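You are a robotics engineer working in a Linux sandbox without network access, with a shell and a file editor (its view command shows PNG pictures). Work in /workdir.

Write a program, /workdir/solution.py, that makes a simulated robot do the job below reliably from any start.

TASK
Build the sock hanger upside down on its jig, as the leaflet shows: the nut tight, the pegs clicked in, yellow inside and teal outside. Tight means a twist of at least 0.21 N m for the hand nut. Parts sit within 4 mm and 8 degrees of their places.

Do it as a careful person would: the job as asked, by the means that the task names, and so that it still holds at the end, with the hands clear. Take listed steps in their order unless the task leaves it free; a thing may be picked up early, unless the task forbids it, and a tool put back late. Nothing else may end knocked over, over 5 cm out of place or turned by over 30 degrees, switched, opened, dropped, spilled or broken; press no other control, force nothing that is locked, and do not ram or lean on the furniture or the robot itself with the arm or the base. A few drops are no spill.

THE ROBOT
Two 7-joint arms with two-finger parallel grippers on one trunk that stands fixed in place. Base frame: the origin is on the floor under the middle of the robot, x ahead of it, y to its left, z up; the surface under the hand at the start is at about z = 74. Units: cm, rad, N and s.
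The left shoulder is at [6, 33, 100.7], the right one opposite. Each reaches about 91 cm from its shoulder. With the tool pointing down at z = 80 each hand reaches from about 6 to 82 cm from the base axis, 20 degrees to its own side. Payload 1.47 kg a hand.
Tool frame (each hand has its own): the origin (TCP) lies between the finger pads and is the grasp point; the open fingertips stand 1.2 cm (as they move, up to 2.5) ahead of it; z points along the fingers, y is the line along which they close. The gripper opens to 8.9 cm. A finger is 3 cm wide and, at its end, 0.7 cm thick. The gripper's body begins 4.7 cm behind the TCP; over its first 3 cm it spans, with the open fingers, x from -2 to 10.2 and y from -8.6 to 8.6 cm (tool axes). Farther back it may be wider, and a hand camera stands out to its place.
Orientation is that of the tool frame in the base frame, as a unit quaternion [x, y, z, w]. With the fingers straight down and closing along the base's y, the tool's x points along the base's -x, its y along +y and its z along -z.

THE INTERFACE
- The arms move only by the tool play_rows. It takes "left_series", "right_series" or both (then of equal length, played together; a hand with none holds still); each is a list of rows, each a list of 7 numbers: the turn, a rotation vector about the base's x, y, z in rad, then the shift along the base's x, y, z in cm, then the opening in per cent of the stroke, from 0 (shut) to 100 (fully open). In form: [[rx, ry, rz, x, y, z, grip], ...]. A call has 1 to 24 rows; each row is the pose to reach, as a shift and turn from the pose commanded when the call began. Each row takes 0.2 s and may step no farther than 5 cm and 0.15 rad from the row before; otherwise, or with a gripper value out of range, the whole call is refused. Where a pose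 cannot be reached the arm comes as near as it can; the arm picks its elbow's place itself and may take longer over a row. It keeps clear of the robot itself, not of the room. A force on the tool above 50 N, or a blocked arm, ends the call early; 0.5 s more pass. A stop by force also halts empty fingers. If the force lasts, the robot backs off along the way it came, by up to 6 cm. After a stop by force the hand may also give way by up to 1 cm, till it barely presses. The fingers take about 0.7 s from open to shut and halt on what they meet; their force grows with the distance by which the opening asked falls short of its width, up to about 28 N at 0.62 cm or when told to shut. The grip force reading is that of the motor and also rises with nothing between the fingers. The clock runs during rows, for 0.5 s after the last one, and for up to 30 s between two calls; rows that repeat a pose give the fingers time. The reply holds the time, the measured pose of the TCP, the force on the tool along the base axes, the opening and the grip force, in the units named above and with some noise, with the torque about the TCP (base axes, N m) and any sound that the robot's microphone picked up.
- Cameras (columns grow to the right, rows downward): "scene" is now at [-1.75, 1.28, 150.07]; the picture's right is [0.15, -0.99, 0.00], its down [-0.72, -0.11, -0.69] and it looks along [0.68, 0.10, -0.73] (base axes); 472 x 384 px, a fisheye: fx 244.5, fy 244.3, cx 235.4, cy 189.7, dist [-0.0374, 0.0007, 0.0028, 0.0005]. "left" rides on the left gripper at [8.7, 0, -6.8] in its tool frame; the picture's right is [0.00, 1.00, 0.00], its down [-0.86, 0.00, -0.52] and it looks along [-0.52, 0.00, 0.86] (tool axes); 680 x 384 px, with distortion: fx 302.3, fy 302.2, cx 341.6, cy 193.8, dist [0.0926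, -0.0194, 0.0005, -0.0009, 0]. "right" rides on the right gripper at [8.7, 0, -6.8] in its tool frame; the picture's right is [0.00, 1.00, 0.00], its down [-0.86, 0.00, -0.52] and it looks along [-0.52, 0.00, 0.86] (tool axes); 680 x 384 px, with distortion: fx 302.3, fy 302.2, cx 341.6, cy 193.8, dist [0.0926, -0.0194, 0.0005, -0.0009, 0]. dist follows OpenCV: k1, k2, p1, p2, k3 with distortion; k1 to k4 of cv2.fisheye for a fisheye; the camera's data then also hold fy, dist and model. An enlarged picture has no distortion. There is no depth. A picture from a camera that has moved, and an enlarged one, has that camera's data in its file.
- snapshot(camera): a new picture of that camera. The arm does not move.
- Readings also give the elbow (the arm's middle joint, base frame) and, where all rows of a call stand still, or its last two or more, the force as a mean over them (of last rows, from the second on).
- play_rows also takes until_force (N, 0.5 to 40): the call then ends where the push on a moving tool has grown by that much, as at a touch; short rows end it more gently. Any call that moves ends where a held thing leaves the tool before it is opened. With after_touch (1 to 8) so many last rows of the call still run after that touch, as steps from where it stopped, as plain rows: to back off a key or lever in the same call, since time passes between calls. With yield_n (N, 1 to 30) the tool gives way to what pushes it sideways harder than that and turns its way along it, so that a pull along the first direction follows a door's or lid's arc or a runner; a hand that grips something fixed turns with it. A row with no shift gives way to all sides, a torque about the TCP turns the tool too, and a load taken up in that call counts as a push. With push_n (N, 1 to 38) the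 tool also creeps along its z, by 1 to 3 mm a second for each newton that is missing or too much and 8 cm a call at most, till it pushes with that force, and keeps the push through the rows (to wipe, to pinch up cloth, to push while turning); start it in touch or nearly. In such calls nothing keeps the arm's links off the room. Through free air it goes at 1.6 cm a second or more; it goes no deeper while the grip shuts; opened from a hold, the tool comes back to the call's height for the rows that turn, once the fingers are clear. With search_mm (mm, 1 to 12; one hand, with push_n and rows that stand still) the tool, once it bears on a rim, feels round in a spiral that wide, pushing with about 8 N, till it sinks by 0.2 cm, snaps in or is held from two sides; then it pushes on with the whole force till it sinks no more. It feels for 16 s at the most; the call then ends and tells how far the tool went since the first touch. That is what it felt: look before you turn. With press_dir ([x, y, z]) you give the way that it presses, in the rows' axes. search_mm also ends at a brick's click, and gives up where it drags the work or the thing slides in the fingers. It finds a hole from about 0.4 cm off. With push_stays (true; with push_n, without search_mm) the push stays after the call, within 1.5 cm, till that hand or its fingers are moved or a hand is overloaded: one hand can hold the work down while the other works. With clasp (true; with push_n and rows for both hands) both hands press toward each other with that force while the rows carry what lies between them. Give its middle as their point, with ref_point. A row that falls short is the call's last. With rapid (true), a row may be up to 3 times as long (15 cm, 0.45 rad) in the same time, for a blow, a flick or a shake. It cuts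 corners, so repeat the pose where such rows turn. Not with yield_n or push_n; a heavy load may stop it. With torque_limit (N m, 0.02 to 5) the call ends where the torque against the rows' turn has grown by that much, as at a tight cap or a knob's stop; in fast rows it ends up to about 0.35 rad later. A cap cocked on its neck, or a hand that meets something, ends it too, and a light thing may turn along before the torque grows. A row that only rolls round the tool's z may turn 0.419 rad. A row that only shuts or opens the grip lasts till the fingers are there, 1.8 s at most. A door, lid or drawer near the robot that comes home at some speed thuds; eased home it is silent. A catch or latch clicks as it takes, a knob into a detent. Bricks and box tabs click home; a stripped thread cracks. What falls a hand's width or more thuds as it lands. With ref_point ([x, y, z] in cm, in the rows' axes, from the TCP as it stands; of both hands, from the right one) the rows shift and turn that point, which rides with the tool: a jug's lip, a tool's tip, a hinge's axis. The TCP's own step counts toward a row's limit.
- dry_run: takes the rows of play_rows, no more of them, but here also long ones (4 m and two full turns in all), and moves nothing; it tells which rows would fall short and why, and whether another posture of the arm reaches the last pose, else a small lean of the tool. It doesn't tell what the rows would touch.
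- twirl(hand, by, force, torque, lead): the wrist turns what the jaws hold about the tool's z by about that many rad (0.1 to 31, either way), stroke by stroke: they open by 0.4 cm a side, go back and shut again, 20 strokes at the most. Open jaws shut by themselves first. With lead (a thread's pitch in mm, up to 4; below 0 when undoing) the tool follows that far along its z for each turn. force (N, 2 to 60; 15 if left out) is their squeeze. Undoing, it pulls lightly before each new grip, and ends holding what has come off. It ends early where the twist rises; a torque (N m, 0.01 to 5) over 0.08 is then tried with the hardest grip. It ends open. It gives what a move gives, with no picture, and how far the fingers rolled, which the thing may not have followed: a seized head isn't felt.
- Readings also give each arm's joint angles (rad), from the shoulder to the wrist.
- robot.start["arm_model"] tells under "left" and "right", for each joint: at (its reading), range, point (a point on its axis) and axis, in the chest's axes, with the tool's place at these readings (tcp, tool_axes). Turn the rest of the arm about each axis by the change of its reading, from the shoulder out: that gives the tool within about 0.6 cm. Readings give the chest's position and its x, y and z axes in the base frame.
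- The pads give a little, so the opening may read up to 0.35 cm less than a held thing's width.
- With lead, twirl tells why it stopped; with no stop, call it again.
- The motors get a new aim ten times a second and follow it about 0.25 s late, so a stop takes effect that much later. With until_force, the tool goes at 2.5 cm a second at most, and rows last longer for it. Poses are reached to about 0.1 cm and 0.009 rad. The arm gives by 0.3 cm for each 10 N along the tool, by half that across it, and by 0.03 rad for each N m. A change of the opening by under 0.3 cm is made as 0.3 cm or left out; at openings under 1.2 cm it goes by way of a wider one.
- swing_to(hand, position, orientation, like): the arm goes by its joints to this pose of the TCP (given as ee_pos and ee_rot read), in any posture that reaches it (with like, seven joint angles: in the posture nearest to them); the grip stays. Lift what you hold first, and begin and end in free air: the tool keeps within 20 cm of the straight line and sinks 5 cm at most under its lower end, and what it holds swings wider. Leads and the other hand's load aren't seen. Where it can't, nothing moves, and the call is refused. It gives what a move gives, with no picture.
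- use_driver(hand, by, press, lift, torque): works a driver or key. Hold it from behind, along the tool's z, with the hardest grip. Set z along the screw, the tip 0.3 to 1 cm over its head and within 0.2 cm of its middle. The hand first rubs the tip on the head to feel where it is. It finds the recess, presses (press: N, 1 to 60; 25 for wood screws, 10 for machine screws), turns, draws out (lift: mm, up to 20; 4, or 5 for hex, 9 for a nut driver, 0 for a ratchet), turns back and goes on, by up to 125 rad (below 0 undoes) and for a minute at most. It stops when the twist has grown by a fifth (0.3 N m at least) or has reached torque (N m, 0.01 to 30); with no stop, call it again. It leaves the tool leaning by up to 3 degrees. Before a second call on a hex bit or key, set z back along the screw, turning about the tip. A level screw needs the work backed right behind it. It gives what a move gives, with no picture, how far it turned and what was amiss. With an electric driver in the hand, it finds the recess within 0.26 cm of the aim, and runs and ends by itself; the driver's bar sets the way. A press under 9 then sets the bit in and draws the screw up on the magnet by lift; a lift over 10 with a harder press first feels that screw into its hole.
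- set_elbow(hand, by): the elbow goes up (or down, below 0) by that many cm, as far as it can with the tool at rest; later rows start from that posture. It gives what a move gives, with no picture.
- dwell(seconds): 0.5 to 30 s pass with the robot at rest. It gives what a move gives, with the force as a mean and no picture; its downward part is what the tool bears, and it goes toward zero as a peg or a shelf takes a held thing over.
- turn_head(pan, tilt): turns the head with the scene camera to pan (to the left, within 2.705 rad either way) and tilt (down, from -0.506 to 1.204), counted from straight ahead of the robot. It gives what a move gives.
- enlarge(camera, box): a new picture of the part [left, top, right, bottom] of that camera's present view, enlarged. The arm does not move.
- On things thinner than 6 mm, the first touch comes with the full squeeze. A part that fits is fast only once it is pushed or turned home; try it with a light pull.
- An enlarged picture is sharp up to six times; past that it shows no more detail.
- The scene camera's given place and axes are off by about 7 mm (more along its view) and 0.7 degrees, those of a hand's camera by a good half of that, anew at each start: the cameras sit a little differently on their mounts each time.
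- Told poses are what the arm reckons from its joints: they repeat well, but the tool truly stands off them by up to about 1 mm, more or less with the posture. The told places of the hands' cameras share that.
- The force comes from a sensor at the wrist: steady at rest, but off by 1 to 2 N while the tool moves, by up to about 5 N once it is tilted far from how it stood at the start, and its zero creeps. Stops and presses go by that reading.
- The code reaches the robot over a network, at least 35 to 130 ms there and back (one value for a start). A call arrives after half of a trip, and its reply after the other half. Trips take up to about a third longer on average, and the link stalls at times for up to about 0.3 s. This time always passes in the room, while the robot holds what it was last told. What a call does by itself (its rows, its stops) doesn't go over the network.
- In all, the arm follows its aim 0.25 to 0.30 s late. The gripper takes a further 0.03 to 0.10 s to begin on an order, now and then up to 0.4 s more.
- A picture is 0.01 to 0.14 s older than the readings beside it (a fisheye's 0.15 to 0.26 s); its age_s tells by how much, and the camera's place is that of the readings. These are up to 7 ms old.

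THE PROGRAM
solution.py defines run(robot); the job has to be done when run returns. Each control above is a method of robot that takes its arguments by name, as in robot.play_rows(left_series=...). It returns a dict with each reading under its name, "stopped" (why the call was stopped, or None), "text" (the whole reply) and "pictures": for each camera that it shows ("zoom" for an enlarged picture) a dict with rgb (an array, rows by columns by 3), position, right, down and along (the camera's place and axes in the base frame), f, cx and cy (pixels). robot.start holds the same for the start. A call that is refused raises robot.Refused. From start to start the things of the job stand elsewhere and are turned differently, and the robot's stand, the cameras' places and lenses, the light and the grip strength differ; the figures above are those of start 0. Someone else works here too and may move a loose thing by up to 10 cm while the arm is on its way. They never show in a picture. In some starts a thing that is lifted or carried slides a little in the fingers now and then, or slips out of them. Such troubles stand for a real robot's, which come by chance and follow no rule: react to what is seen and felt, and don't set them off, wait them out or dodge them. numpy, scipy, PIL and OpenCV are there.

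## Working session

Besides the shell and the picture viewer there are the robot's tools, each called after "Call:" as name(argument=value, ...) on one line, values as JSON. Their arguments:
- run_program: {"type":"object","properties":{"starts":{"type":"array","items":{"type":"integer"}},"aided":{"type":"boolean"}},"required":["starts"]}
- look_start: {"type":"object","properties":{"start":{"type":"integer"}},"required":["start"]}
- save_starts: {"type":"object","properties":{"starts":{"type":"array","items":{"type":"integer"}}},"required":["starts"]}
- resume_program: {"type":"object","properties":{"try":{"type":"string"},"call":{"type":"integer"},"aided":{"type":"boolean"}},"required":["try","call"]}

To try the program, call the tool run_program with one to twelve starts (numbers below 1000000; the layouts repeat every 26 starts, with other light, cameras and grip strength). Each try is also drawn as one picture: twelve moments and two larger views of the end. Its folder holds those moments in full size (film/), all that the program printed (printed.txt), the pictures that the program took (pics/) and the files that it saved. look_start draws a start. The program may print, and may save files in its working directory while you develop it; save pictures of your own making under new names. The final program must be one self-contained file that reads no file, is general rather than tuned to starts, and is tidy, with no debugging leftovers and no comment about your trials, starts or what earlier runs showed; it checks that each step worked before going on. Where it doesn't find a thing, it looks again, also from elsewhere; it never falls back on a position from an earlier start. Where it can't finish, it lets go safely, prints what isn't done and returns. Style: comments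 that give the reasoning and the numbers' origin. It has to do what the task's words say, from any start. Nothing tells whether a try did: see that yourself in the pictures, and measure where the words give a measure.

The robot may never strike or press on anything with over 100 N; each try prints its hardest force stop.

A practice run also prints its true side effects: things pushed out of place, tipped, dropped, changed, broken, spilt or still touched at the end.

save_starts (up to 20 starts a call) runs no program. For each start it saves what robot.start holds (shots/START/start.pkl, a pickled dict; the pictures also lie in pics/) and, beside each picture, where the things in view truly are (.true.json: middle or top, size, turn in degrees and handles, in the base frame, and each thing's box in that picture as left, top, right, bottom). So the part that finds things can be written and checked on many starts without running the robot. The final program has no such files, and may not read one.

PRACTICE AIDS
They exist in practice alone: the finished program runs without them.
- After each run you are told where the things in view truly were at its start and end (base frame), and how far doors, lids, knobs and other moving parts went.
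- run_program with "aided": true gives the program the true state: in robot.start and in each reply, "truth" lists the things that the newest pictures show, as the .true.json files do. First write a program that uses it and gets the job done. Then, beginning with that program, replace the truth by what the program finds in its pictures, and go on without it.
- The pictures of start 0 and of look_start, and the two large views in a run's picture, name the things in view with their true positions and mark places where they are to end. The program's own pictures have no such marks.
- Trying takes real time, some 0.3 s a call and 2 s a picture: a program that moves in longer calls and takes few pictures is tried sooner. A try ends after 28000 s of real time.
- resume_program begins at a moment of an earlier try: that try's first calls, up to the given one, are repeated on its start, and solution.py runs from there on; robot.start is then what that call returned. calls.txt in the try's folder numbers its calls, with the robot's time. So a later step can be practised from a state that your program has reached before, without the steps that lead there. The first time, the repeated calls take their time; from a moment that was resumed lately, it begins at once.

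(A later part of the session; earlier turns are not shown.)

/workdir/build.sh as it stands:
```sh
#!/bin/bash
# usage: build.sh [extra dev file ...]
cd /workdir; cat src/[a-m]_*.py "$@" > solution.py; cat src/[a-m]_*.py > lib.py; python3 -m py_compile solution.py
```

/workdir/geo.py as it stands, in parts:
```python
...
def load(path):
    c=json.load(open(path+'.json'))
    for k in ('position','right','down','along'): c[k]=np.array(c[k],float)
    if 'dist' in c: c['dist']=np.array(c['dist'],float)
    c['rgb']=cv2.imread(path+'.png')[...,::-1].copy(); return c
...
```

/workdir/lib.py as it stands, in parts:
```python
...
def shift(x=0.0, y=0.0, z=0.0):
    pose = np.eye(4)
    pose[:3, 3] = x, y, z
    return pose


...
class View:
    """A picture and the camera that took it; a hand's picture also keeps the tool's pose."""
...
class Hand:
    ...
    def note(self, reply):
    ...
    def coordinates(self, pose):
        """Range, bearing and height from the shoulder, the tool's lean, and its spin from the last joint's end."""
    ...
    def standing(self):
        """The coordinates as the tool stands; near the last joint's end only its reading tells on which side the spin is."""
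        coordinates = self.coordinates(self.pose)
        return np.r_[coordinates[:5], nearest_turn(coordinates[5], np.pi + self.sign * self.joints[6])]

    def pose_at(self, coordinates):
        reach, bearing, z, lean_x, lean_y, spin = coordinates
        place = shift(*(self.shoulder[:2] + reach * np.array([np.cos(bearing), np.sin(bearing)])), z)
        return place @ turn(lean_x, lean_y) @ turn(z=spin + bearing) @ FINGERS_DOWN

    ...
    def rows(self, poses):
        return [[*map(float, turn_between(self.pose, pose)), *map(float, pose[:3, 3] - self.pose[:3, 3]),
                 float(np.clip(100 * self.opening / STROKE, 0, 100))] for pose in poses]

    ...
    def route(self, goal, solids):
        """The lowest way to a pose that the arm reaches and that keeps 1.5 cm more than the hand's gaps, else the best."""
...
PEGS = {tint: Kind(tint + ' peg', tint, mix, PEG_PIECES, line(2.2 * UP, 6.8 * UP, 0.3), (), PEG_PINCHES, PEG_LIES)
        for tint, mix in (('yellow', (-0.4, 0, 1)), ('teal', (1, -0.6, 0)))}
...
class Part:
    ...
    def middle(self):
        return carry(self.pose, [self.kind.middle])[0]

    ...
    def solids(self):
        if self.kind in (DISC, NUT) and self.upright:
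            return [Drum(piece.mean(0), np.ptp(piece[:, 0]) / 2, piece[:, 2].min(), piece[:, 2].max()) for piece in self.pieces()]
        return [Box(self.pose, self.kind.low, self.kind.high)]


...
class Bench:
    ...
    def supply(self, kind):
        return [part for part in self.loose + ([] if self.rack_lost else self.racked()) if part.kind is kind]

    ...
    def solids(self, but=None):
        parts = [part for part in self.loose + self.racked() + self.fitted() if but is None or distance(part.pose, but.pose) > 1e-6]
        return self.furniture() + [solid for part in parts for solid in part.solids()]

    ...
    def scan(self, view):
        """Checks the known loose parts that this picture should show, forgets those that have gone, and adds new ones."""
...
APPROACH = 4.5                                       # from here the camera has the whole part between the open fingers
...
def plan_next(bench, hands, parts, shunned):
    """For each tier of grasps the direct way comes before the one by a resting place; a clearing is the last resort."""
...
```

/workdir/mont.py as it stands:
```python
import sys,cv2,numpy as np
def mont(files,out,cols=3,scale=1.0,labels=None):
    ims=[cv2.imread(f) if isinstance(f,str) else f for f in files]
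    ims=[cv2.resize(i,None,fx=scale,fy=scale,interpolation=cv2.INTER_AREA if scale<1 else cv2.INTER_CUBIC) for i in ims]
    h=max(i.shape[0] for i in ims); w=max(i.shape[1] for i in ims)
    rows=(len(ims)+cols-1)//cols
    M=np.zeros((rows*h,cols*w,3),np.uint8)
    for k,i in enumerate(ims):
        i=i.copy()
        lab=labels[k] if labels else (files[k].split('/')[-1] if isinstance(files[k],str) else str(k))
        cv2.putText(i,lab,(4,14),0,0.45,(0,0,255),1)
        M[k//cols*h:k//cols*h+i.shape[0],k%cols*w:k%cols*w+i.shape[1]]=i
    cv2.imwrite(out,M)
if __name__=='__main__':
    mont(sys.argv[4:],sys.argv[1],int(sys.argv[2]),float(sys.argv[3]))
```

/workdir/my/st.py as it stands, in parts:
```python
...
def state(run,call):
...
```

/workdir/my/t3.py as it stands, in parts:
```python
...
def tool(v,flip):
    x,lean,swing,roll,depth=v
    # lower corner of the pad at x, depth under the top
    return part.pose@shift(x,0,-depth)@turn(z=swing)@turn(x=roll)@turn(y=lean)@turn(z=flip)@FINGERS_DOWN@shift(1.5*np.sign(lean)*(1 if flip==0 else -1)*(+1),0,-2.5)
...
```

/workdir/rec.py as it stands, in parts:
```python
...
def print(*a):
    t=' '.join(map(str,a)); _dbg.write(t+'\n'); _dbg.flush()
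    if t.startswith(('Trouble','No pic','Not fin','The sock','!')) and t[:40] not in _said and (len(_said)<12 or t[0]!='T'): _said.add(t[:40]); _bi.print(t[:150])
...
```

```bash
cd /workdir && sed -n 258,280p src/i_job.py; cat src/b_view.py; cat ed.py; cat my/cl.py; cat my/pg.py
```

```text
            view = view.behind(kind.at(view.tool @ hand.held))
            if target.seat is not None:
                spin = inverse(bench.seat(kind, target.seat)) @ target.pose
                hand.correct_height(view, bench.follow_hub(view))
                target = target._replace(pose=bench.seat(kind, target.seat) @ spin)
            if plan_put(bench, hand, kind, hand.held, [target]) is None:
                goals = seats(bench, kind, hand.shoulder)
                target = plan_put(bench, hand, kind, hand.held, goals + rests(bench, kind), leads_on(bench, self.hands, kind, TIERS[0], lambda part: goals))
                continue
            place = self.aim_at_socket(view, kind, target) if kind in PEGS.values() and target.seat is not None else target.pose
            goal = place @ inverse(hand.held)
            print(' aim', (shift(z=HOVER[kind]) @ goal - hand.pose)[:3, 3].round(2), turn_between(hand.pose, goal).round(3), 'hub', bench.hub[:2, 3].round(2), round(np.degrees(heading(bench.hub)), 1), 'sag %.2f' % hand.sag)  # DEBUG
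            if not near(hand.pose, shift(z=HOVER[kind]) @ goal, 1.0, 0.1):
                continue
            if self.set_down(hand, goal, target):
                return target
            hand.move(shift(z=HOVER[kind]) @ goal, step=0.6)
            if target.seat is None and not (kind in PEGS.values() and target.pose[2, 2] > 0.9):
                bench.bumps.append(Part(kind, target.pose).middle)
                bench.traces.append(bench.bumps[-1])
                raise Trouble(f'something lies where the {kind.name} was to rest')
        raise Trouble(f'the {kind.name} does not go on')

# ---------------------------------------------------------------- pictures
class View:
    """A picture and the camera that took it; a hand's picture also keeps the tool's pose."""

    def __init__(self, picture, tool=None, mount=None, opening=STROKE):
        self.rgb = np.asarray(picture['rgb'], np.float32)
        self.logs = np.moveaxis(np.log(self.rgb + 10), -1, 0).copy()
        self.channels = {}
        self.focal = np.array([picture['f'], picture.get('fy', picture['f'])], float)
        self.centre = np.array([picture['cx'], picture['cy']], float)
        self.fisheye = picture.get('model') == 'fisheye'
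        self.dist = np.array(picture.get('dist', np.zeros(5)), float)
        self.pose = np.eye(4)
        self.pose[:3, :3] = Rotation.from_matrix(np.column_stack([picture[k] for k in ('right', 'down', 'along')])).as_matrix()
        self.pose[:3, 3] = picture['position']
        self.tool, self.hidden = None, np.zeros(self.rgb.shape[:2], np.float32)
        if tool is not None:
            # The camera's axes are told to more digits than the tool's, and they ride with it.
            self.tool = self.pose @ inverse(CAMERA_MOUNT)
            self.tool[:3, 3] = tool[:3, 3]
            self.pose = self.tool @ mount
            self.hidden = self.cover([carry(self.tool, piece) for piece in finger_pieces(opening)])

    @property
    def eye(self):
        return self.pose[:3, 3]

    def project(self, points, camera=None):
        """Pixels of points; far outside the picture for what lies behind or beside the lens."""
        camera = self.pose if camera is None else camera
        local = (np.asarray(points, float) - camera[:3, 3]) @ camera[:3, :3]
        flat = local[..., :2] / np.maximum(local[..., 2:], 1e-3)
        square = np.maximum((flat ** 2).sum(-1, keepdims=True), 1e-12)
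        if self.fisheye:
            angle = np.arctan(np.sqrt(square))
            bent = flat * angle * np.polyval([*self.dist[::-1], 1.0], angle ** 2) / np.sqrt(square)
        else:
            k1, k2, p1, p2, k3 = self.dist
            square = np.minimum(square, 3.0)         # the lens polynomial folds back beyond the picture's corners
            x, y = flat[..., :1], flat[..., 1:]
            bent = flat * (1 + k1 * square + k2 * square ** 2 + k3 * square ** 3) + np.concatenate(
                [2 * p1 * x * y + p2 * (square + 2 * x * x), p1 * (square + 2 * y * y) + 2 * p2 * x * y], -1)
        return np.where(local[..., 2:] > 0.1, bent * self.focal + self.centre, -1e4)

    def inside(self, pixels, border=1.0):
        height, width = self.rgb.shape[:2]
        return ((pixels >= border) & (pixels <= [width - 1 - border, height - 1 - border])).all(-1)

    def shows(self, points):
        """Which points are in the picture and not hidden."""
        pixels = self.project(points)
        return self.inside(pixels, 2) & (self.sample(self.hidden, pixels) == 0)

    def cover(self, pieces):
        """A mask of the picture: 1 where these convex pieces lie, each given by its corners."""
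        mask = np.zeros(self.rgb.shape[:2], np.float32)
        for piece in pieces:
            # Lines between all corners are drawn in short steps, since the lens bends them and some pass behind it.
            pairs = piece[np.array(list(itertools.combinations(range(len(piece)), 2)))] if len(piece) <= 8 else piece[:, None]
            points = np.linspace(pairs[:, 0], pairs[:, -1], 25 if len(piece) <= 8 else 1).reshape(-1, 3)
            pixels = self.project(points[(points - self.eye) @ self.pose[:3, 2] > 1.0])
            if len(pixels) > 2:
                cv2.fillConvexPoly(mask, cv2.convexHull(np.clip(pixels, -2e4, 2e4).round().astype(np.int32)), 1.0)
        return mask

    def behind(self, pieces, border=2):
        """The same picture, with what lies behind these pieces counted as hidden, as what is behind the fingers is."""
        view = copy.copy(self)
        view.hidden = np.maximum(self.hidden, cv2.dilate(self.cover(pieces), np.ones((2 * border + 1,) * 2)))
        return view

    def tint(self, name):
        """From 0 to 1, how much each pixel has this colour; by ratios to green, which shade leaves alone.

        Glare draws every colour toward grey, so the borders lie close to those of the wood and the table.
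        """
        red, green, blue = self.logs
        warm, cool = red - green, blue - green
        margins = {'blue': lambda: np.minimum(cool - 0.2, cool - warm - 0.45) / 0.15,
                   'red': lambda: (warm + 0.75 * cool - 0.3) / 0.2,
                   'yellow': lambda: (-cool - 1.3 * abs(warm - 0.05) - 0.6) / 0.2,
                   'teal': lambda: np.minimum(-warm - 0.42, 0.18 - cool) / 0.2,
                   'wood': lambda: np.minimum(np.minimum(warm - 0.04, 0.7 - warm) / 0.06, np.minimum(-cool - 0.2, cool + 1.1) / 0.1),
                   'table': lambda: np.minimum(np.minimum(-warm - 0.04, warm + 0.5) / 0.08, (0.15 - cool) / 0.1)}
        if name not in self.channels:
            self.channels[name] = np.clip(0.5 + margins[name](), 0, 1)
        return self.channels[name]

    def mixed(self, mix):
        if mix not in self.channels:
            self.channels[mix] = self.rgb @ np.float32(mix)
        return self.channels[mix]

    @staticmethod
    def sample(channel, pixels):
        return map_coordinates(channel, [pixels[..., 1], pixels[..., 0]], order=1, mode='constant')

    def read(self, channel, points):
        return self.sample(channel, self.project(points))

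    def plan(self, channel, points):
        """A channel laid out on a level grid of points, and where the picture shows them."""
        pixels = self.project(points).astype(np.float32)
        shown = self.inside(pixels) & (cv2.remap(self.hidden, pixels, None, cv2.INTER_LINEAR) == 0)
        return cv2.remap(channel, pixels, None, cv2.INTER_LINEAR), shown


class Edge:
    """Sample points on an edge of a part; going outward over it, the given mix of red, green and blue rises."""

    def __init__(self, points, along, outward, mix):
        self.points = np.asarray(points, float)
        self.along = np.broadcast_to(along, self.points.shape)
        self.outward = np.broadcast_to(outward, self.points.shape)
        self.mix = tuple(mix)

    @classmethod
    def circle(cls, centre, radius, mix, count=48):
        rays = spokes(count)
        return cls(np.asarray(centre) + radius * rays, np.cross(UP, rays), rays, mix)

    @classmethod
    def straight(cls, start, end, outward, mix, spacing=0.2):
        return cls(line(start, end, spacing), unit(np.subtract(end, start, dtype=float)), outward, mix)

    def only(self, keep):
        return Edge(self.points[keep], self.along[keep], self.outward[keep], self.mix)

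    def moved(self, pose):
        return Edge(carry(pose, self.points), self.along @ pose[:3, :3].T, self.outward @ pose[:3, :3].T, self.mix)

    def find(self, view, pose, span, least=12.0):
        """Searches across the edge, span cm either way, for a step of at least so many grey levels.

        Gives the model points that have one, the pixels where it is, the normals there, and cm per pixel.
        """
        points = carry(pose, self.points)
        pixels = view.project(points)
        along = unit(view.project(carry(pose, self.points + 0.02 * self.along)) - pixels)
        normals = along[:, ::-1] * [1, -1]
        outward = view.project(carry(pose, self.points + 0.02 * self.outward)) - pixels
        normals = normals * np.sign((outward * normals).sum(1))[:, None]
        scale = np.linalg.norm(points - view.eye, axis=1) / view.focal[0]
        reach = max(3.0, span / np.median(scale)) if len(scale) else 3.0
        steps = np.arange(-reach - 2, reach + 2.01, 0.5)
        track = pixels[:, None] + normals[:, None] * steps[:, None]
        profile = view.sample(view.mixed(self.mix), np.clip(track, 0, np.array(view.rgb.shape[1::-1]) - 1))
        slope = 8 * gaussian_filter1d(profile, 2.0, axis=1, order=1)          # about the height of a sharp step
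        best = slope.argmax(1)
        rows, peak = np.arange(len(best)), np.clip(best, 1, len(steps) - 2)
        before, top, after = slope[rows, peak - 1], slope[rows, peak], slope[rows, peak + 1]
        offset = steps[peak] + 0.25 * (before - after) / np.minimum(before - 2 * top + after, -1e-6)
        found = pixels + normals * offset[:, None]
        good = view.shows(points) & view.inside(found, 2) & (top > least) & (abs(offset) < reach + 1)
        return self.points[good], found[good], normals[good], scale[good]


def solve(misses, values, spread, noise):
    """Robust Gauss-Newton. spread is each unknown's prior about zero; misses much larger than noise count for little."""
    values, count = np.array(values, float), len(spread)
    for _ in range(6):
        miss = misses(values)
        slopes = np.column_stack([(misses(values + 1e-4 * np.eye(count)[k]) - miss) / 1e-4 for k in range(count)])
        weights = 1 / (noise ** 2 + miss ** 2) / 6    # neighbouring samples share their errors, so six count as one
        prior = np.diag(1 / np.square(spread))
        values -= np.linalg.solve(slopes.T @ (slopes * weights[:, None]) + prior, slopes.T @ (weights * miss) + prior @ values)
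    return values


def fit(views, edges, pose, spread, spans, frame=None):
    """Moves a thing's pose till its edges lie on those in the pictures; edges(view, pose) lists what a view can show.

    spread is the shift and turn to be expected in the given frame, by default along the base's axes at the pose.
    Gives the pose, and for each kind of edge that is in view the share of its samples that lie on a step.
    """
    frame = shift(*pose[:3, 3]) if frame is None else frame
    local, six = inverse(frame) @ pose, np.zeros(6)
    for span in spans:
        seen, place = [], frame @ nudge(six) @ local
        for view in views:
            for index, edge in enumerate(edges(view, place)):
                seen.append((view, index, view.shows(carry(place, edge.points)).sum(), *edge.find(view, place, span)))
        if sum(len(item[3]) for item in seen) < 10:
            return pose, np.zeros(1)

        def misses(values):
            moved = frame @ nudge(values) @ local
            return [((view.project(carry(moved, points)) - found) * normals).sum(1) * scale
                    for view, _, _, points, found, normals, scale in seen]

        six = solve(lambda values: np.concatenate(misses(values)), six, np.maximum(spread, 1e-5), span / 4)
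    kinds = [item[1] for item in seen]
    wanted = np.bincount(kinds, [item[2] for item in seen])
    met = np.bincount(kinds, [(abs(miss) < max(span, 0.12)).sum() for miss in misses(six)])
    return frame @ nudge(six) @ local, (met / np.maximum(wanted, 1))[wanted >= min(8, wanted.max())]


def sub(f,a,b,n=1):
    s=open('src/'+f).read(); assert s.count(a)>=1,(f,a); assert n==0 or s.count(a)==n,(f,a,s.count(a)); open('src/'+f,'w').write(s.replace(a,b))
def between(f,a,b,new):
    s=open('src/'+f).read(); i=s.index(a); j=s.index(b,i) if b else len(s); open('src/'+f,'w').write(s[:i]+new+s[j:])
import sys,pickle,numpy as np
L=pickle.load(open(f'runs/{sys.argv[1]}/log.pkl','rb'))
from scipy.spatial.transform import Rotation as R
for i in range(int(sys.argv[2]),min(len(L),int(sys.argv[3])+1)):
    n,k,r=L[i]
    side='left' if 'left_series' in k or k.get('hand')=='left' or k.get('camera')=='left' else 'right'
    rows=k.get(side+'_series')
    opt={a:b for a,b in k.items() if not a.endswith('series') and a not in('like','position','orientation')}
    if side+'_ee_pos' in r:
        z=R.from_quat(r[side+'_ee_rot']).as_matrix()[:,2]
        print(i,n[:5],side[0],len(rows) if rows else '',np.round(rows[-1][3:6],1) if rows else '',opt or '','->',np.round(r[side+'_ee_pos'],1),'z',z.round(2),'w',r[side+'_grip_width'],'q',np.round(r[side+'_joint angles'],1).tolist() if 'q' in sys.argv else '',(r.get('stopped') or '')[:90],r.get('heard') or '')
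    else: print(i,n,opt)
import sys,pickle,numpy as np
L=pickle.load(open(f'runs/{sys.argv[1]}/log.pkl','rb')); side=sys.argv[4] if len(sys.argv)>4 else 'right'
for i in range(int(sys.argv[2]),min(len(L),int(sys.argv[3])+1)):
    n,k,r=L[i]
    if side+'_ee_pos' in r: last=r
    else: print(i,n); continue
    p=np.array(last[side+'_ee_pos'])
    T=[t for t in r.get('truth',[]) if 'swivel' in t['name']]; A=[t for t in r.get('truth',[]) if 'arm' in t['name']]
    t=min(T,key=lambda t:np.linalg.norm(t['centre']-p+[0,0,3.5])) if T else None
    a=min(A,key=lambda t:np.linalg.norm(t['centre']-p)) if A else None
    print(i,p,r.get(side+'_mean force',r[side+'_contact_force']),r[side+'_ft_torque'][:2],t and (t['centre'],t['tilt']),a and (a['centre'],a['yaw'],a['tilt']),r.get('heard') or '',{x:y for x,y in k.items() if 'series' not in x} or '')
```

```bash
cd /workdir && ls runs | tail -30; grep -n -v '^  push\|^ hold\|^ socket\|^ aim\|^ stroke\|^ twist\|^ after\|^ down' runs/034_start204/dbg.txt | tail -70 | cut -c1-200
```

```text
032_start134
033_start130
033_start131
033_start133
033_start137
033_start139
033_start140
033_start141
033_start146
033_start147
033_start151
033_start152
033_start155
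034_start200
034_start201
034_start202
034_start203
034_start204
034_start205
034_start206
034_start207
034_start208
034_start209
034_start210
034_start211
035_start210
036_start210
037_start210
038_start210
039_start210
172:pick teal peg right [ 41.16 -30.3   78.35] -88.6 lean 0.00 open 2.9 cost 0.0 seat 5 t 629.7
188:@ 371 teal peg cpu 17
189:pick teal peg right [ 41.27 -34.8   78.35] -88.6 lean 0.00 open 2.9 cost 0.0 seat 3 t 663.5
190:Trouble: stopped in row 6 (right hand): the held thing left the tool; the commanded pose is now the measured one
191: inspect True [] 33.4 [-0.4  2.2  1.1 -0.1  0.1 -3.2]
192:@ 382 teal peg cpu 19
193:pick teal peg right [ 37.1  -34.91  78.35] -88.7 lean 0.00 open 2.9 cost 0.0 seat 4 t 682.2
207:@ 403 teal peg cpu 20
208:pick teal peg right [ 41.39 -39.25  78.35] -88.1 lean 0.00 open 2.9 cost 0.0 seat 3 t 711.2
217: search 0.19 [0.14 0.02 7.73] [0.08, 0.22, -0.28] 
222:@ 424 teal peg cpu 20
223:pick teal peg right [ 37.22 -39.41  78.35] -89.0 lean 0.00 open 2.9 cost 0.0 seat 1 t 760.1
234:@ 443 teal peg cpu 21
235:Trouble: the robot refused a move: row 1 steps farther than a row can; nothing moved
236: inspect True [('teal peg', 3)] 35.5 [-0.7  2.8  1.7 -0.2  0.2 -3.4]
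237: inspect True [] 35.0 [-0.4  3.1  2.2 -2.4  0.4 -3.1]
238:@ 452 teal peg cpu 25
239:Trouble: a pose is out of reach
240: inspect True [] 35.2 [-0.5  3.2  2.1 -2.4  0.5 -3.2]
241:@ 456 teal peg cpu 25
242:Trouble: a pose is out of reach
243: inspect True [] 35.2 [-0.5  3.2  2.2 -2.4  0.5 -3.2]
244:@ 460 teal peg cpu 26
245:Trouble: a pose is out of reach
246: inspect True [] 35.2 [-0.5  3.2  2.2 -2.4  0.5 -3.2]
247:@ 464 teal peg cpu 26
248:Trouble: a pose is out of reach
249: inspect True [] 35.2 [-0.5  3.3  2.3 -2.4  0.5 -3.2]
250:@ 468 teal peg cpu 26
251:Trouble: a pose is out of reach
252: inspect True [] 35.2 [-0.5  3.3  2.3 -2.4  0.5 -3.2]
253:@ 472 teal peg cpu 27
254:Trouble: a pose is out of reach
255: inspect True [] 35.2 [-0.4  3.2  2.2 -2.5  0.4 -3.2]
256:@ 476 teal peg cpu 27
257:Trouble: a pose is out of reach
258: inspect True [] 35.3 [-0.4  3.2  2.2 -2.5  0.4 -3.2]
259:@ 480 teal peg cpu 28
260:Trouble: a pose is out of reach
261: inspect True [] 35.3 [-0.4  3.2  2.2 -2.5  0.4 -3.3]
262:@ 484 teal peg cpu 28
263:Trouble: a pose is out of reach
264: inspect True [] 35.2 [-0.4  3.3  2.2 -2.5  0.4 -3.2]
265:@ 488 teal peg cpu 29
266:Trouble: a pose is out of reach
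267: inspect True [] 35.2 [-0.4  3.3  2.2 -2.5  0.4 -3.2]
268:@ 492 teal peg cpu 29
269:e 2200, in build
270:    self.assemble()
271:    ~~~~~~~~~~~~~^^
272:  File "solution.py", line 2181, in assemble
273:    self.place(*self.pick(kind))
274:                ~~~~~~~~~^^^^^^
275:  File "solution.py", line 2239, in _tr
276:    print('@',_dump(self),kind.name,'cpu %.0f'%_tm.process_time()); return _transfer(self,kind)
277:                                                                           ~~~~~~~~~^^^^^^^^^^^
278:  File "solution.py", line 1843, in pick
279:    bench, plan = self.bench, self.approach(kind)
280:                              ~~~~~~~~~~~~~^^^^^^
281:  File "solution.py", line 1832, in approach
282:    self.go(hand, ready)
283:    ~~~~~~~^^^^^^^^^^^^^
284:  File "solution.py", line 1683, in go
285:    hand.travel(pose, self.bench.solids())
286:    ~~~~~~~~~~~^^^^^^^^^^^^^^^^^^^^^^^^^^^
287:  File "solution.py", line 614, in travel
288:    raise Trouble(stopped or 'a pose is out of reach')
289:<run_path>.Trouble: a pose is out of reach
290:
291:Not finished: a pose is out of reach. Still to be fitted: 1 x teal peg
```

```bash
cd /workdir && python3 my/cl.py 034_start204 440 462 q | cut -c1-260; python3 my/td.py 034_start204 | tail -8; cat my/st.py; cat rec.py; cat res.sh; cat my/x3.py my/x3m.py
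```

```text
440 play_ r 4 [-0.1 -0.1  0.5]  -> [44.1  3.2 89.4] z [-0.01 -0.   -1.  ] w 1.2 q [0.1, 0.3, 0.7, 1.9, -0.3, 1.0, 2.4]  
441 play_ r 2 [0. 0. 0.]  -> [44.1  3.2 89.4] z [-0.01 -0.   -1.  ] w 2.4 q [0.1, 0.3, 0.7, 1.9, -0.3, 1.0, 2.4]  
442 play_ r 5 [0. 0. 6.]  -> [44.   2.9 95. ] z [-0.01 -0.01 -1.  ] w 2.4 q [0.1, 0.3, 0.7, 1.8, -0.2, 1.1, 2.3]  
443 snapshot {'camera': 'right'}
444 play_ r 12 [ -7.8 -28.3  -6. ]  -> [ 36.2 -25.5  88.9] z [-0.01 -0.04 -1.  ] w 3.0 q [-0.2, -0.5, 0.4, 2.7, 0.2, 0.9, 1.7]  
445 snapshot {'camera': 'right'}
446 play_ r 13 [-12.4 -35.3  16.2]  -> [ 23.7 -60.8 105.2] z [ 0. -0. -1.] w 3.0 q [-0.8, -0.5, -0.1, 2.3, -0.1, 1.4, 1.9]  
447 play_ l 20 [ 31.1 -38.1  -6.2]  -> [55.  22.6 98.9] z [ 0.48  0.01 -0.88] w 2.2 q [0.0, -0.2, 0.2, 2.4, -0.2, 0.5, 1.6]  
448 play_ l 20 [-24.3 -48.4 -19. ]  -> [ 36.3 -21.2  94.4] z [ 0.76  0.01 -0.65] w 2.2 q [0.7, 0.5, 0.7, 1.7, -1.3, 1.2, 2.1]  
449 play_ l 8 [ 7.7  8.5 18.3]  -> [ 44.1 -12.7 112.7] z [ 0.25  0.15 -0.96] w 3.0 q [0.6, 0.6, 0.7, 0.9, -0.7, 1.8, 1.6]  
450 snapshot {'camera': 'left'}
451 play_ l 6 [-13.7  -7.   -8.9]  -> [ 30.3 -19.7 103.8] z [ 0.29  0.01 -0.96] w 3.0 q [0.5, 0.4, 0.9, 1.5, -0.6, 1.4, 1.5]  
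452 snapshot {'camera': 'left'}
453 play_ l 12 [ -0.1  -5.7 -24.7]  -> [ 30.4 -22.5  96.7] z [ 0.61 -0.01 -0.79] w 2.2 q [0.7, 0.5, 0.8, 1.7, -1.0, 1.2, 1.9]  
454 play_ l 10 [ -0.1  -3.  -17.6]  -> [ 30.4 -22.5  96.7] z [ 0.61 -0.01 -0.79] w 2.2 q [0.7, 0.5, 0.8, 1.7, -1.0, 1.2, 1.9]  
455 play_ l 7 [13.7  9.8 16. ]  -> [ 44.  -12.7 112.7] z [ 0.24  0.15 -0.96] w 3.0 q [0.6, 0.6, 0.7, 0.9, -0.6, 1.8, 1.6]  
456 snapshot {'camera': 'left'}
457 play_ l 12 [-13.1 -12.8 -32.8]  -> [ 34.5 -22.7  95.3] z [ 0.68  0.02 -0.73] w 2.2 q [0.8, 0.5, 0.7, 1.6, -1.2, 1.2, 2.0]  
458 play_ l 10 [ -3.5  -2.8 -15.5]  -> [ 34.5 -22.7  95.4] z [ 0.68  0.02 -0.73] w 2.2 q [0.8, 0.5, 0.7, 1.6, -1.2, 1.2, 2.0]  
459 play_ l 7 [ 9.5 10.  17.3]  -> [ 44.1 -12.7 112.7] z [ 0.24  0.15 -0.96] w 3.0 q [0.6, 0.6, 0.7, 0.9, -0.7, 1.8, 1.6]  
460 snapshot {'camera': 'left'}
461 play_ l 14 [-13.9 -12.7 -33.6]  -> [ 35.1 -21.9  96.6] z [ 0.71  0.03 -0.7 ] w 2.2 q [0.8, 0.5, 0.7, 1.7, -1.2, 1.3, 2.0]  
462 play_ l 11 [ -4.8  -3.6 -17.4]  -> [ 35.1 -21.8  96.4] z [ 0.71  0.03 -0.7 ] w 2.2 q [0.8, 0.5, 0.7, 1.7, -1.2, 1.3, 2.0]  
== 034_start204 jig [ 46.  -11.1] rack [ 35. -35.] -89 []
import sys,os; sys.path.insert(0,"/workdir"); os.chdir("/workdir")
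from dev import *
import types
KINDS={k.name:k for k in NEEDED}
def state(run,call):
    L=pickle.load(open(f'runs/{run}/log.pkl','rb')); S=pickle.load(open(f'runs/{run}/states.pkl','rb')); st=pickle.loads(S[call])
    r=[x[2] for x in L[:call+1] if 'left_ee_pos' in x[2]][-1]
    rb=types.SimpleNamespace(start=dict(L[0][2],**{k:v for k,v in r.items() if k!='pictures'}))
    hands=[Hand(rb,'right'),Hand(rb,'left')]
    for h,(h.mount,h.sag,h.parked,h.opening) in zip(hands,st['hands']): h.note(h.reply)
    b=Bench(np.zeros(3),np.eye(4)); b.__dict__.update(st['bench'])
    b.loose=[Part(KINDS[n],p,r) for n,p,r in st['loose']]; b.filled={KINDS[n]:v for n,v in st['filled'].items()}
    b.rack_lost=st['bench'].get('rack_lost',False)
    return L,hands,b


import pickle as _pk, traceback as _tb, time as _tm
_KINDS={k.name:k for k in NEEDED}
class Rec:
    def __init__(s,robot):
        s._r=robot; s.start=robot.start; s.Refused=robot.Refused; s.log=[('start',{},robot.start)]; s.states={}; s.base=0
        if '_STATE' in globals():
            st=_pk.loads(_STATE); s.base=st['call']; s.start=dict(s.dwell(seconds=0.5)); s.start['arm_model']=st['arm_model']
    def __getattr__(s,name):
        f=getattr(s._r,name)
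        def g(**k):
            r=f(**k); s.log.append((name,k,r)); return r
        return g
def _dump(job):
    b=job.bench; R=job.robot; call=len(R.log)-1+R.base
    R.states[call]=_pk.dumps(dict(call=call,arm_model=R.start['arm_model'],hands=[(h.mount,h.sag,h.parked,h.opening) for h in job.hands],
        bench={k:v for k,v in b.__dict__.items() if k not in('loose','filled')},loose=[(p.kind.name,p.pose,p.range) for p in b.loose],filled={k.name:v for k,v in b.filled.items()}))
    return call
def _load(job):
    st=_pk.loads(_STATE); b=job.bench=Bench(np.zeros(3),np.eye(4)); b.__dict__.update(st['bench'])
    b.loose=[Part(_KINDS[n],p,r) for n,p,r in st['loose']]; b.filled={_KINDS[n]:v for n,v in st['filled'].items()}
    for h,(h.mount,h.sag,h.parked,h.opening) in zip(job.hands,st['hands']): h.note(h.reply)
_transfer=Job.pick
def _tr(self,kind):
    print('@',_dump(self),kind.name,'cpu %.0f'%_tm.process_time()); return _transfer(self,kind)
Job.pick=_tr
if '_STATE' in globals(): Job.survey=_load
import builtins as _bi
_said=set()
_dbg=open('dbg.txt','w')
def print(*a):
    t=' '.join(map(str,a)); _dbg.write(t+'\n'); _dbg.flush()
    if t.startswith(('Trouble','No pic','Not fin','The sock','!')) and t[:40] not in _said and (len(_said)<12 or t[0]!='T'): _said.add(t[:40]); _bi.print(t[:150])
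_run=run
def run(robot):
    robot=Rec(robot)
    try: _run(robot)
    except Exception: print('!',_tb.format_exc()[-1500:])
    finally:
        _pk.dump(robot.log,open('log.pkl','wb')); _pk.dump(robot.states,open('states.pkl','wb'))
#!/bin/bash
# usage: res.sh RUNDIR CALL  -> dev build that resumes there
cd /workdir; python3 -c "
import pickle,sys
print('\n_STATE='+repr(pickle.load(open('runs/$1/states.pkl','rb'))[$2]))" > my/state.py && shift 2 && ./build.sh my/state.py "$@" rec.py

# dev harness: lets parts fall in mid-carry
TRIES, TROUBLES = 200, 60
_travel, _pick0, _asm = Hand.travel, Job.pick, Job.assemble
_drop = dict(armed=False, done=set(), job=None, rng=None)
def _truth(job, hand, kind):
    r = job.robot.snapshot(camera='scene'); key = {'bar': 'arm'}.get(kind.name, kind.name.split()[0]); c = job.bench.jig[:3, 3]
    return [(np.subtract(t['centre'], [c[0], c[1], 0]).round(1).tolist(), t['yaw'], t.get('tilt', 0)) for t in r.get('truth', []) if key in t['name'] and (t.get('tilt', 0) > 3 or kind in (DISC, NUT))]
def _pk1(self, kind):
    hand, target = _pick0(self, kind)
    if _drop['rng'] is None: _drop['rng'] = np.random.default_rng(int(abs(self.robot.start['left_ee_pos'][0]) * 100 + self.bench.jig[0, 3] * 100))
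    key = kind.name, self.bench.lacking(kind)
    _drop['job'] = self; _drop['armed'] = DROP(kind) and key not in _drop['done']; _drop['done'].add(key)
    return hand, target
def _trav(self, goal, solids):
    if not (self.kind and _drop['armed']): return _travel(self, goal, solids)
    _drop['armed'] = False
    way = self.route(goal, solids) + [goal]; k = int(min(len(way) - 1, _drop['rng'].integers(2, 10)))
    rows = self.rows(way[:k + 2][:20])
    for r in rows[k - 1:]: r[6] = float(min(100, 100 * (self.span + 2.0) / STROKE))
    self.call('play_rows', **{self.side + '_series': rows}); self.grip(0)
    print('! drop', self.kind.name, _drop['job'].bench.lacking(self.kind), 'call', len(self.robot.log) + self.robot.base, (self.pose[:3, 3] - [*_drop['job'].bench.jig[:2, 3], 0]).round(0), _truth(_drop['job'], self, self.kind))
    raise Trouble('left the tool')
def _assemble(self):
    for _ in range(4):
        try: return _asm(self)
        except Stuck as t:
            kind = next((k for k in PEGS.values() if k.name in str(t)), None)
            if kind is None: raise
            print('! given up:', t, _truth(self, None, kind)); NEEDED[kind] -= 1; self.bench.loose = [p for p in self.bench.loose if p.kind is not kind]
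Job.pick, Hand.travel, Job.assemble = _pk1, _trav, _assemble

_which = {}
def DROP(kind):
    job, rng = _drop['job'], _drop['rng']
    if not _which:
        _which.update({BAR: rng.integers(1, 7), PEGS['yellow']: rng.integers(1, 7), PEGS['teal']: rng.integers(1, 7), DISC: rng.integers(0, 2), NUT: rng.integers(0, 2)})
    return job.bench.lacking(kind) == _which[kind]
```

```bash
cd /workdir && cat my/td.py; cat my/v1.py; python3 - <<'E'
import pickle,numpy as np
L=pickle.load(open('runs/034_start204/log.pkl','rb'))
for i in (378,380,382,445,450,452,456):
    n,k,r=L[i]
    print(i,n,[(t['name'][:14],t['centre'],t.get('yaw'),t.get('tilt')) for t in r.get('truth',[]) if 'swivel' in t['name'] and t['centre'][2]<85 ])
n,k,r=L[444]; print(np.round(k['right_series'],2)); print(r['right_joint angles'], r['right_ee_rot'])
E
python3 my/v1.py runs/034_start204 445 452
```

```text
import sys,pickle,re,numpy as np
for run in sys.argv[1:]:
    L=pickle.load(open(f'runs/{run}/log.pkl','rb')); S=pickle.load(open(f'runs/{run}/states.pkl','rb'))
    b=pickle.loads(list(S.values())[-1])['bench']; jig=b['jig'][:3,3]; rack=b['rack']
    drops=[(int(m[2]),m[1]) for m in re.finditer(r'! drop (\w+) peg \d call (\d+)',open(f'runs/{run}/dbg.txt').read())]
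    print('==',run,'jig',jig[:2].round(1),'rack',rack[:2,3].round(1),round(np.degrees(np.arctan2(rack[1,0],rack[0,0]))),drops)
    seen=[]
    for i,(n,k,r) in enumerate(L):
        for t in r.get('truth',[]):
            if 'swivel' in t['name'] and t.get('tilt',0)>5 and drops and i>=drops[0][0]:
                c=np.array(t['centre'])
                held=min(np.linalg.norm(c-last[s+'_ee_pos']) for s in('left','right'))<6 and min(last[s+'_grip_width'] for s in ('left','right'))<2
                if held or any(np.linalg.norm(c-d)<0.8 for d in seen): continue
                seen.append(c); loc=(np.linalg.inv(rack)@np.r_[c,1])[:2]
                if len(seen)<6: print('  ',i,t['name'][:6],c,'yaw',t['yaw'],'tilt',t['tilt'],'in rack',loc.round(1),'r %.1f'%np.linalg.norm(c[:2]-jig[:2]),t['foot_top_z'])
        if 'left_ee_pos' in r: last=r
    del L
import sys; sys.path.insert(0,'/workdir'); sys.path.insert(0,'/workdir/my')
from col import *
sel=list(map(int,sys.argv[2:]))
V={i:v for i,s,v,T in each_view(sys.argv[1],set(sel) or None)}
if not sel: print(sorted(V)); sys.exit()
ims=[cv2.putText(bgr(V[k]),str(k),(5,20),0,0.7,(0,0,255),2) for k in sel]
cv2.imwrite('my/a.png',vcat([hcat(ims[i:i+2]) for i in range(0,len(ims),2)]))
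378 play_rows [('teal swivel pe', [37.1, -34.9, 78.3], -89.0, 0), ('teal swivel pe', [37.2, -39.4, 78.3], -89.0, 0), ('teal swivel pe', [37.3, -25.7, 74.8], 93.0, 93)]
380 snapshot [('teal swivel pe', [37.1, -34.9, 78.3], -89.0, 0)]
382 snapshot [('teal swivel pe', [37.1, -34.9, 78.3], -89.0, 0)]
445 snapshot []
450 snapshot []
452 snapshot []
456 snapshot []
[[-0.000e+00 -0.000e+00 -1.000e-02  1.800e-01 -3.730e+00 -0.000e+00
   3.371e+01]
 [-1.000e-02 -0.000e+00 -3.000e-02  6.000e-02 -7.360e+00 -1.000e-02
   3.371e+01]
 [-1.000e-02 -0.000e+00 -4.000e-02 -3.400e-01 -1.087e+01 -1.000e-02
   3.371e+01]
 [-1.000e-02 -0.000e+00 -6.000e-02 -1.010e+00 -1.424e+01 -2.000e-02
   3.371e+01]
 [-2.000e-02 -1.000e-02 -7.000e-02 -1.930e+00 -1.745e+01 -2.000e-02
   3.371e+01]
 [-2.000e-02 -1.000e-02 -9.000e-02 -3.090e+00 -2.048e+01 -3.000e-02
   3.371e+01]
 [-2.000e-02 -1.000e-02 -1.000e-01 -4.470e+00 -2.331e+01 -3.000e-02
   3.371e+01]
 [-3.000e-02 -1.000e-02 -1.100e-01 -6.060e+00 -2.594e+01 -4.000e-02
   3.371e+01]
 [-3.000e-02 -1.000e-02 -1.300e-01 -7.820e+00 -2.834e+01 -4.000e-02
   3.371e+01]
 [-3.000e-02 -1.000e-02 -1.300e-01 -7.820e+00 -2.834e+01 -3.040e+00
   3.371e+01]
 [-3.000e-02 -1.000e-02 -1.300e-01 -7.820e+00 -2.834e+01 -6.040e+00
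   3.371e+01]
 [-3.000e-02 -1.000e-02 -1.300e-01 -7.820e+00 -2.834e+01 -6.040e+00
   3.371e+01]]
[-0.159, -0.468, 0.424, 2.684, 0.188, 0.916, 1.672] [0.708, -0.706, 0.011, 0.017]
```

View /workdir/my/a.png

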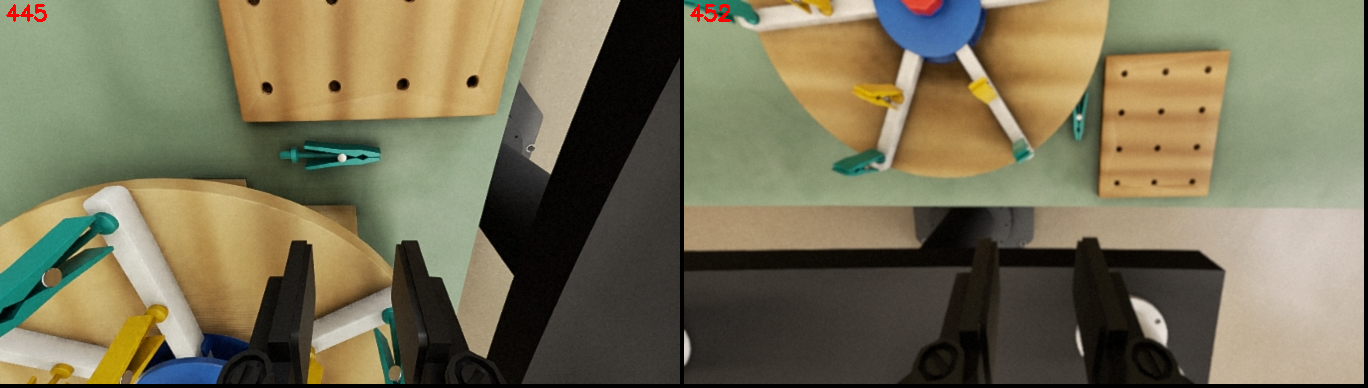

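```bash
cd /workdir && ./build.sh >/dev/null; cat dev.py | head -30; cat > my/r204.py <<'E'
import sys; sys.path.insert(0,'/workdir/my')
from st import *
L,hands,b=state('034_start204',443)
print([(p.kind.name,p.middle.round(1)) for p in b.loose])
h=hands[0]; h.note(L[444][2]); h.opening=3.0; h.parked=False
v=View(L[445][2]['pictures']['right'],h.pose,h.mount,h.width); b.scan(v)
print([(p.kind.name,p.middle.round(2),p.pose[:3,2].round(2)) for p in b.loose])
pl=plan_next(b,hands,b.supply(PEGS['teal']),[])
print(pl and (pl.hand.side,pl.grasp.tool.round(2),pl.grasp.cost,pl.target.seat))
if pl:
    ready=pl.grasp.tool@shift(z=-APPROACH)
    for hh in hands: print(hh.side,hh.standing().round(2),hh.coordinates(hh.pose).round(2),hh.parked)
pose=h.pose_at([33,h.sign*1.0,105,0,0,np.clip(h.standing()[5],1.2,5.0)])
print(np.round(h.rows(h.route(pose,b.solids())),3)[:3])
E
python3 my/r204.py
```

```text
import pickle, numpy as np, cv2
from lib import *
from mont import mont
def pose_of(r,side):
    p=shift(*r[side+'_ee_pos']); p[:3,:3]=Rotation.from_quat(r[side+'_ee_rot']).as_matrix(); return p
def views_of(path,mounts=None):
    """list of (call index, side, kind, View)"""
    L=pickle.load(open(path,'rb')); out=[]; last=L[0][2]
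    for i,(n,k,r) in enumerate(L):
        if isinstance(r,dict) and 'left_ee_pos' in r: last=r
        if n in('snapshot','enlarge'):
            side=k['camera']; key=side if n=='snapshot' else 'zoom'
            if side=='scene': out.append((i,side,key,View(r['pictures'][key]))); continue
            out.append((i,side,key,View(r['pictures'][key],pose_of(last,side),(mounts or {}).get(side,CAMERA_MOUNT),last[side+'_grip_width'])))
    return L,out
def bgr(v): return np.ascontiguousarray(np.clip(v.rgb,0,255).astype(np.uint8)[...,::-1])
def dots(im,px,col=(0,0,255),s=1,r=1):
    for p in np.reshape(px,(-1,2)):
        if abs(p).max()<5000: cv2.circle(im,(int(round((p[0]+.5)*s*16-8)),int(round((p[1]+.5)*s*16-8))),int(r*16),col,-1,cv2.LINE_AA,4)
    return im
def show_edges(v,edges,pose,s=1,span=None):
    im=cv2.resize(bgr(v),None,fx=s,fy=s,interpolation=cv2.INTER_CUBIC)
    for e in edges:
        dots(im,v.project(carry(pose,e.points)),(0,0,255),s,0.8)
        if span: dots(im,e.find(v,pose,span)[1],(0,255,0),s,0.6)
    return im
np.set_printoptions(precision=3,suppress=True,linewidth=170)
def calibrated_views(run):
    L=pickle.load(open(run+'/log.pkl','rb')); mounts={}
    class R:
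[('teal peg', array([ 37.5, -26. ,  74.6]))]
[('teal peg', array([ 37.32, -25.65,  74.6 ]), array([-1.  , -0.01, -0.  ]))]
('left', array([[  0.62,   0.01,   0.78,  34.21],
       [  0.01,  -1.  ,   0.01, -25.7 ],
       [  0.78,  -0.  ,  -0.62,  77.02],
       [  0.  ,   0.  ,   0.  ,   1.  ]]), np.float64(8.19), 0)
right [31.1   0.24 88.77 -0.04  0.01  1.33] [31.1   0.24 88.77 -0.04  0.01  1.33] False
left [ 33.   1. 105.   0.  -0.   5.] [ 33.   1. 105.   0.  -0.   5.] True
[[ 0.002 -0.005 -0.104  0.772 -3.141  1.352 33.708]
 [ 0.005 -0.009 -0.207  1.216 -6.361  2.704 33.708]
 [ 0.008 -0.013 -0.311  1.324 -9.627  4.056 33.708]]
```

```bash
cd /workdir && python3 my/td.py $(ls runs | grep '^03[0-3]_') 2>&1 | cut -c1-150 | grep -v "\[\]$"; for r in runs/033_*; do echo $r $(grep -c '^Trouble' $r/dbg.txt) $(grep '^! given\|^Not fin\|^The sock' $r/dbg.txt | cut -c1-50); done
```

```text
== 033_start130 jig [51.2 -1. ] rack [ 47.  -24.2] -111 [(333, 'yellow'), (472, 'teal')]
   333 yellow [ 53.  -15.5  74.8] yaw 149.0 tilt 95 in rack [-10.3   2.5] r 14.6 [73.5, 76.0]
== 033_start131 jig [45.9 -1.1] rack [ 39.  -26.4] -97 [(367, 'yellow')]
== 033_start133 jig [41. -6.] rack [ 33.7 -26.2] -96 [(469, 'yellow')]
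== 033_start137 jig [60.8 -6.2] rack [ 55.6 -27.4] -169 [(343, 'yellow'), (579, 'teal')]
   343 yellow [ 60.6 -25.7  76.2] yaw -87.0 tilt 90 in rack [-5.2 -0.7] r 19.5 [75.6, 76.8]
   441 yellow [ 62.7 -25.2  75.8] yaw -87.0 tilt 109 in rack [-7.4 -0.8] r 19.1 [74.0, 77.6]
   448 yellow [ 62.9 -24.1  76. ] yaw -122.0 tilt 109 in rack [-7.8 -1.8] r 18.0 [74.2, 77.8]
   451 yellow [ 58.8 -44.1  81.4] yaw -136.0 tilt 91 in rack [ 0. 17.] r 38.0 [80.7, 82.1]
   457 yellow [ 59.2 -44.6  74.6] yaw -134.0 tilt 90 in rack [-0.3 17.6] r 38.4 [74.0, 75.2]
== 033_start139 jig [46. 39.] rack [45.5 18.5] -96 [(482, 'yellow'), (795, 'teal')]
   482 yellow [39.6 14.4 76.2] yaw -55.0 tilt 90 in rack [ 4.7 -5.4] r 25.4 [75.6, 76.8]
   540 yellow [39.2 15.8 76.2] yaw -95.0 tilt 90 in rack [ 3.3 -6. ] r 24.2 [75.6, 76.8]
   555 yellow [ 49.2 -42.8  97.1] yaw -176.0 tilt 58 in rack [60.6  9.9] r 81.8 [94.4, 99.7]
   556 yellow [ 37.4 -54.   74.8] yaw -108.0 tilt 95 in rack [72.9 -0.7] r 93.4 [73.5, 76.0]
   793 teal s [47.5 16.  76.2] yaw -154.0 tilt 90 in rack [2.3 2.3] r 23.0 [75.6, 76.8]
== 033_start140 jig [45.9  3.9] rack [ 41.1 -19.2] -113 [(294, 'yellow'), (361, 'teal')]
   294 yellow [ 46.2 -11.8  75.4] yaw 58.0 tilt 108 in rack [-8.8  1.8] r 15.7 [73.4, 77.4]
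   571 teal s [ 46.2 -15.3  78.4] yaw -109.0 tilt 18 in rack [-5.6  3.2] r 19.2 [74.6, 82.2]
   594 yellow [ 46.9 -11.3  75.4] yaw 58.0 tilt 108 in rack [-9.5  2.3] r 15.3 [73.4, 77.4]
   595 yellow [ 50.9 -11.3  74.8] yaw 118.0 tilt 95 in rack [-11.1   5.9] r 16.0 [73.5, 76.0]
   595 teal s [ 53.7 -18.2  78.4] yaw -143.0 tilt 19 in rack [-5.9 11.2] r 23.5 [74.6, 82.2]
== 033_start141 jig [51.1 -1. ] rack [ 44.7 -24. ] -86 [(417, 'yellow'), (481, 'teal')]
   417 yellow [ 53.7 -10.4  82.5] yaw 94.0 tilt 95 in rack [-12.8  10.1] r 9.8 [81.2, 83.7]
   436 yellow [ 54.4 -11.5  82.5] yaw 89.0 tilt 95 in rack [-11.7  10.7] r 11.0 [81.2, 83.7]
   444 yellow [ 61.1 -27.3  80.8] yaw 94.0 tilt 95 in rack [ 4.6 16.1] r 28.2 [79.5, 82.0]
   450 yellow [ 61.1 -27.2  74.8] yaw 90.0 tilt 95 in rack [ 4.5 16.1] r 28.1 [73.5, 76.0]
   495 teal s [68.1 -9.3 74.8] yaw -151.0 tilt 95 in rack [-12.8  24.5] r 18.9 [73.5, 76.0]
== 033_start146 jig [51.1 -6.1] rack [ 43.4 -31.1] -104 [(321, 'yellow'), (510, 'teal')]
   321 yellow [ 58.  -18.6  74.6] yaw -132.0 tilt 90 in rack [-15.8  11.1] r 14.3 [74.0, 75.2]
   387 yellow [ 61.6 -24.7  74.6] yaw -132.0 tilt 90 in rack [-10.8  16.1] r 21.4 [74.0, 75.2]
== 033_start147 jig [50.6  8.9] rack [ 43.8 -11.7] -94 [(382, 'yellow')]
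   438 yellow [ 41.8 -15.6  78.4] yaw 12.0 tilt 16 in rack [ 4.  -1.7] r 26.1 [74.6, 82.2]
== 033_start151 jig [ 61. -11.] rack [ 51.4 -34.1] -111 [(451, 'yellow'), (774, 'teal')]
   451 yellow [ 52.5 -44.5  78.5] yaw -131.0 tilt 22 in rack [9.3 4.8] r 34.6 [74.7, 82.3]
   464 yellow [ 45.8 -42.5  75.2] yaw 18.0 tilt 90 in rack [ 9.8 -2.1] r 35.0 [74.1, 76.3]
   464 teal s [ 58.4 -34.1  78.4] yaw -120.0 tilt 21 in rack [-2.6  6.5] r 23.3 [74.6, 82.1]
   464 teal s [ 55.5 -36.   78.4] yaw -121.0 tilt 19 in rack [0.2 4.5] r 25.6 [74.6, 82.2]
   465 yellow [ 44.1 -42.1  74.6] yaw 4.0 tilt 90 in rack [10.1 -3.9] r 35.4 [74.0, 75.2]
== 033_start152 jig [ 46.  -11.1] rack [ 34.9 -34.8] -89 [(335, 'yellow')]
   335 yellow [ 34.  -34.   76.4] yaw -127.0 tilt 95 in rack [-0.8 -0.8] r 25.9 [75.1, 77.6]
runs/033_start130 4 Not finished: a peg sticks in its socket without a
runs/033_start131 60 Not finished: no free way. Still to be fitted: 1 x
runs/033_start133 60 Not finished: a pose is out of reach. Still to be
runs/033_start137 15 ! given up: no teal peg can be reached [] The sock hanger is built.
runs/033_start139 60 Not finished: the teal peg was not taken: the fing
runs/033_start140 60 Not finished: the teal peg was not taken: the fing
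runs/033_start141 3 The sock hanger is built.
runs/033_start146 60 Not finished: no free way. Still to be fitted: 1 x
runs/033_start147 60 Not finished: a pose is out of reach. Still to be
runs/033_start151 18 ! given up: no teal peg can be reached [] The sock hanger is built.
runs/033_start152 60 Not finished: a pose is out of reach. Still to be
runs/033_start155 14 Not finished: no nut is to be seen. Still to be fi
```

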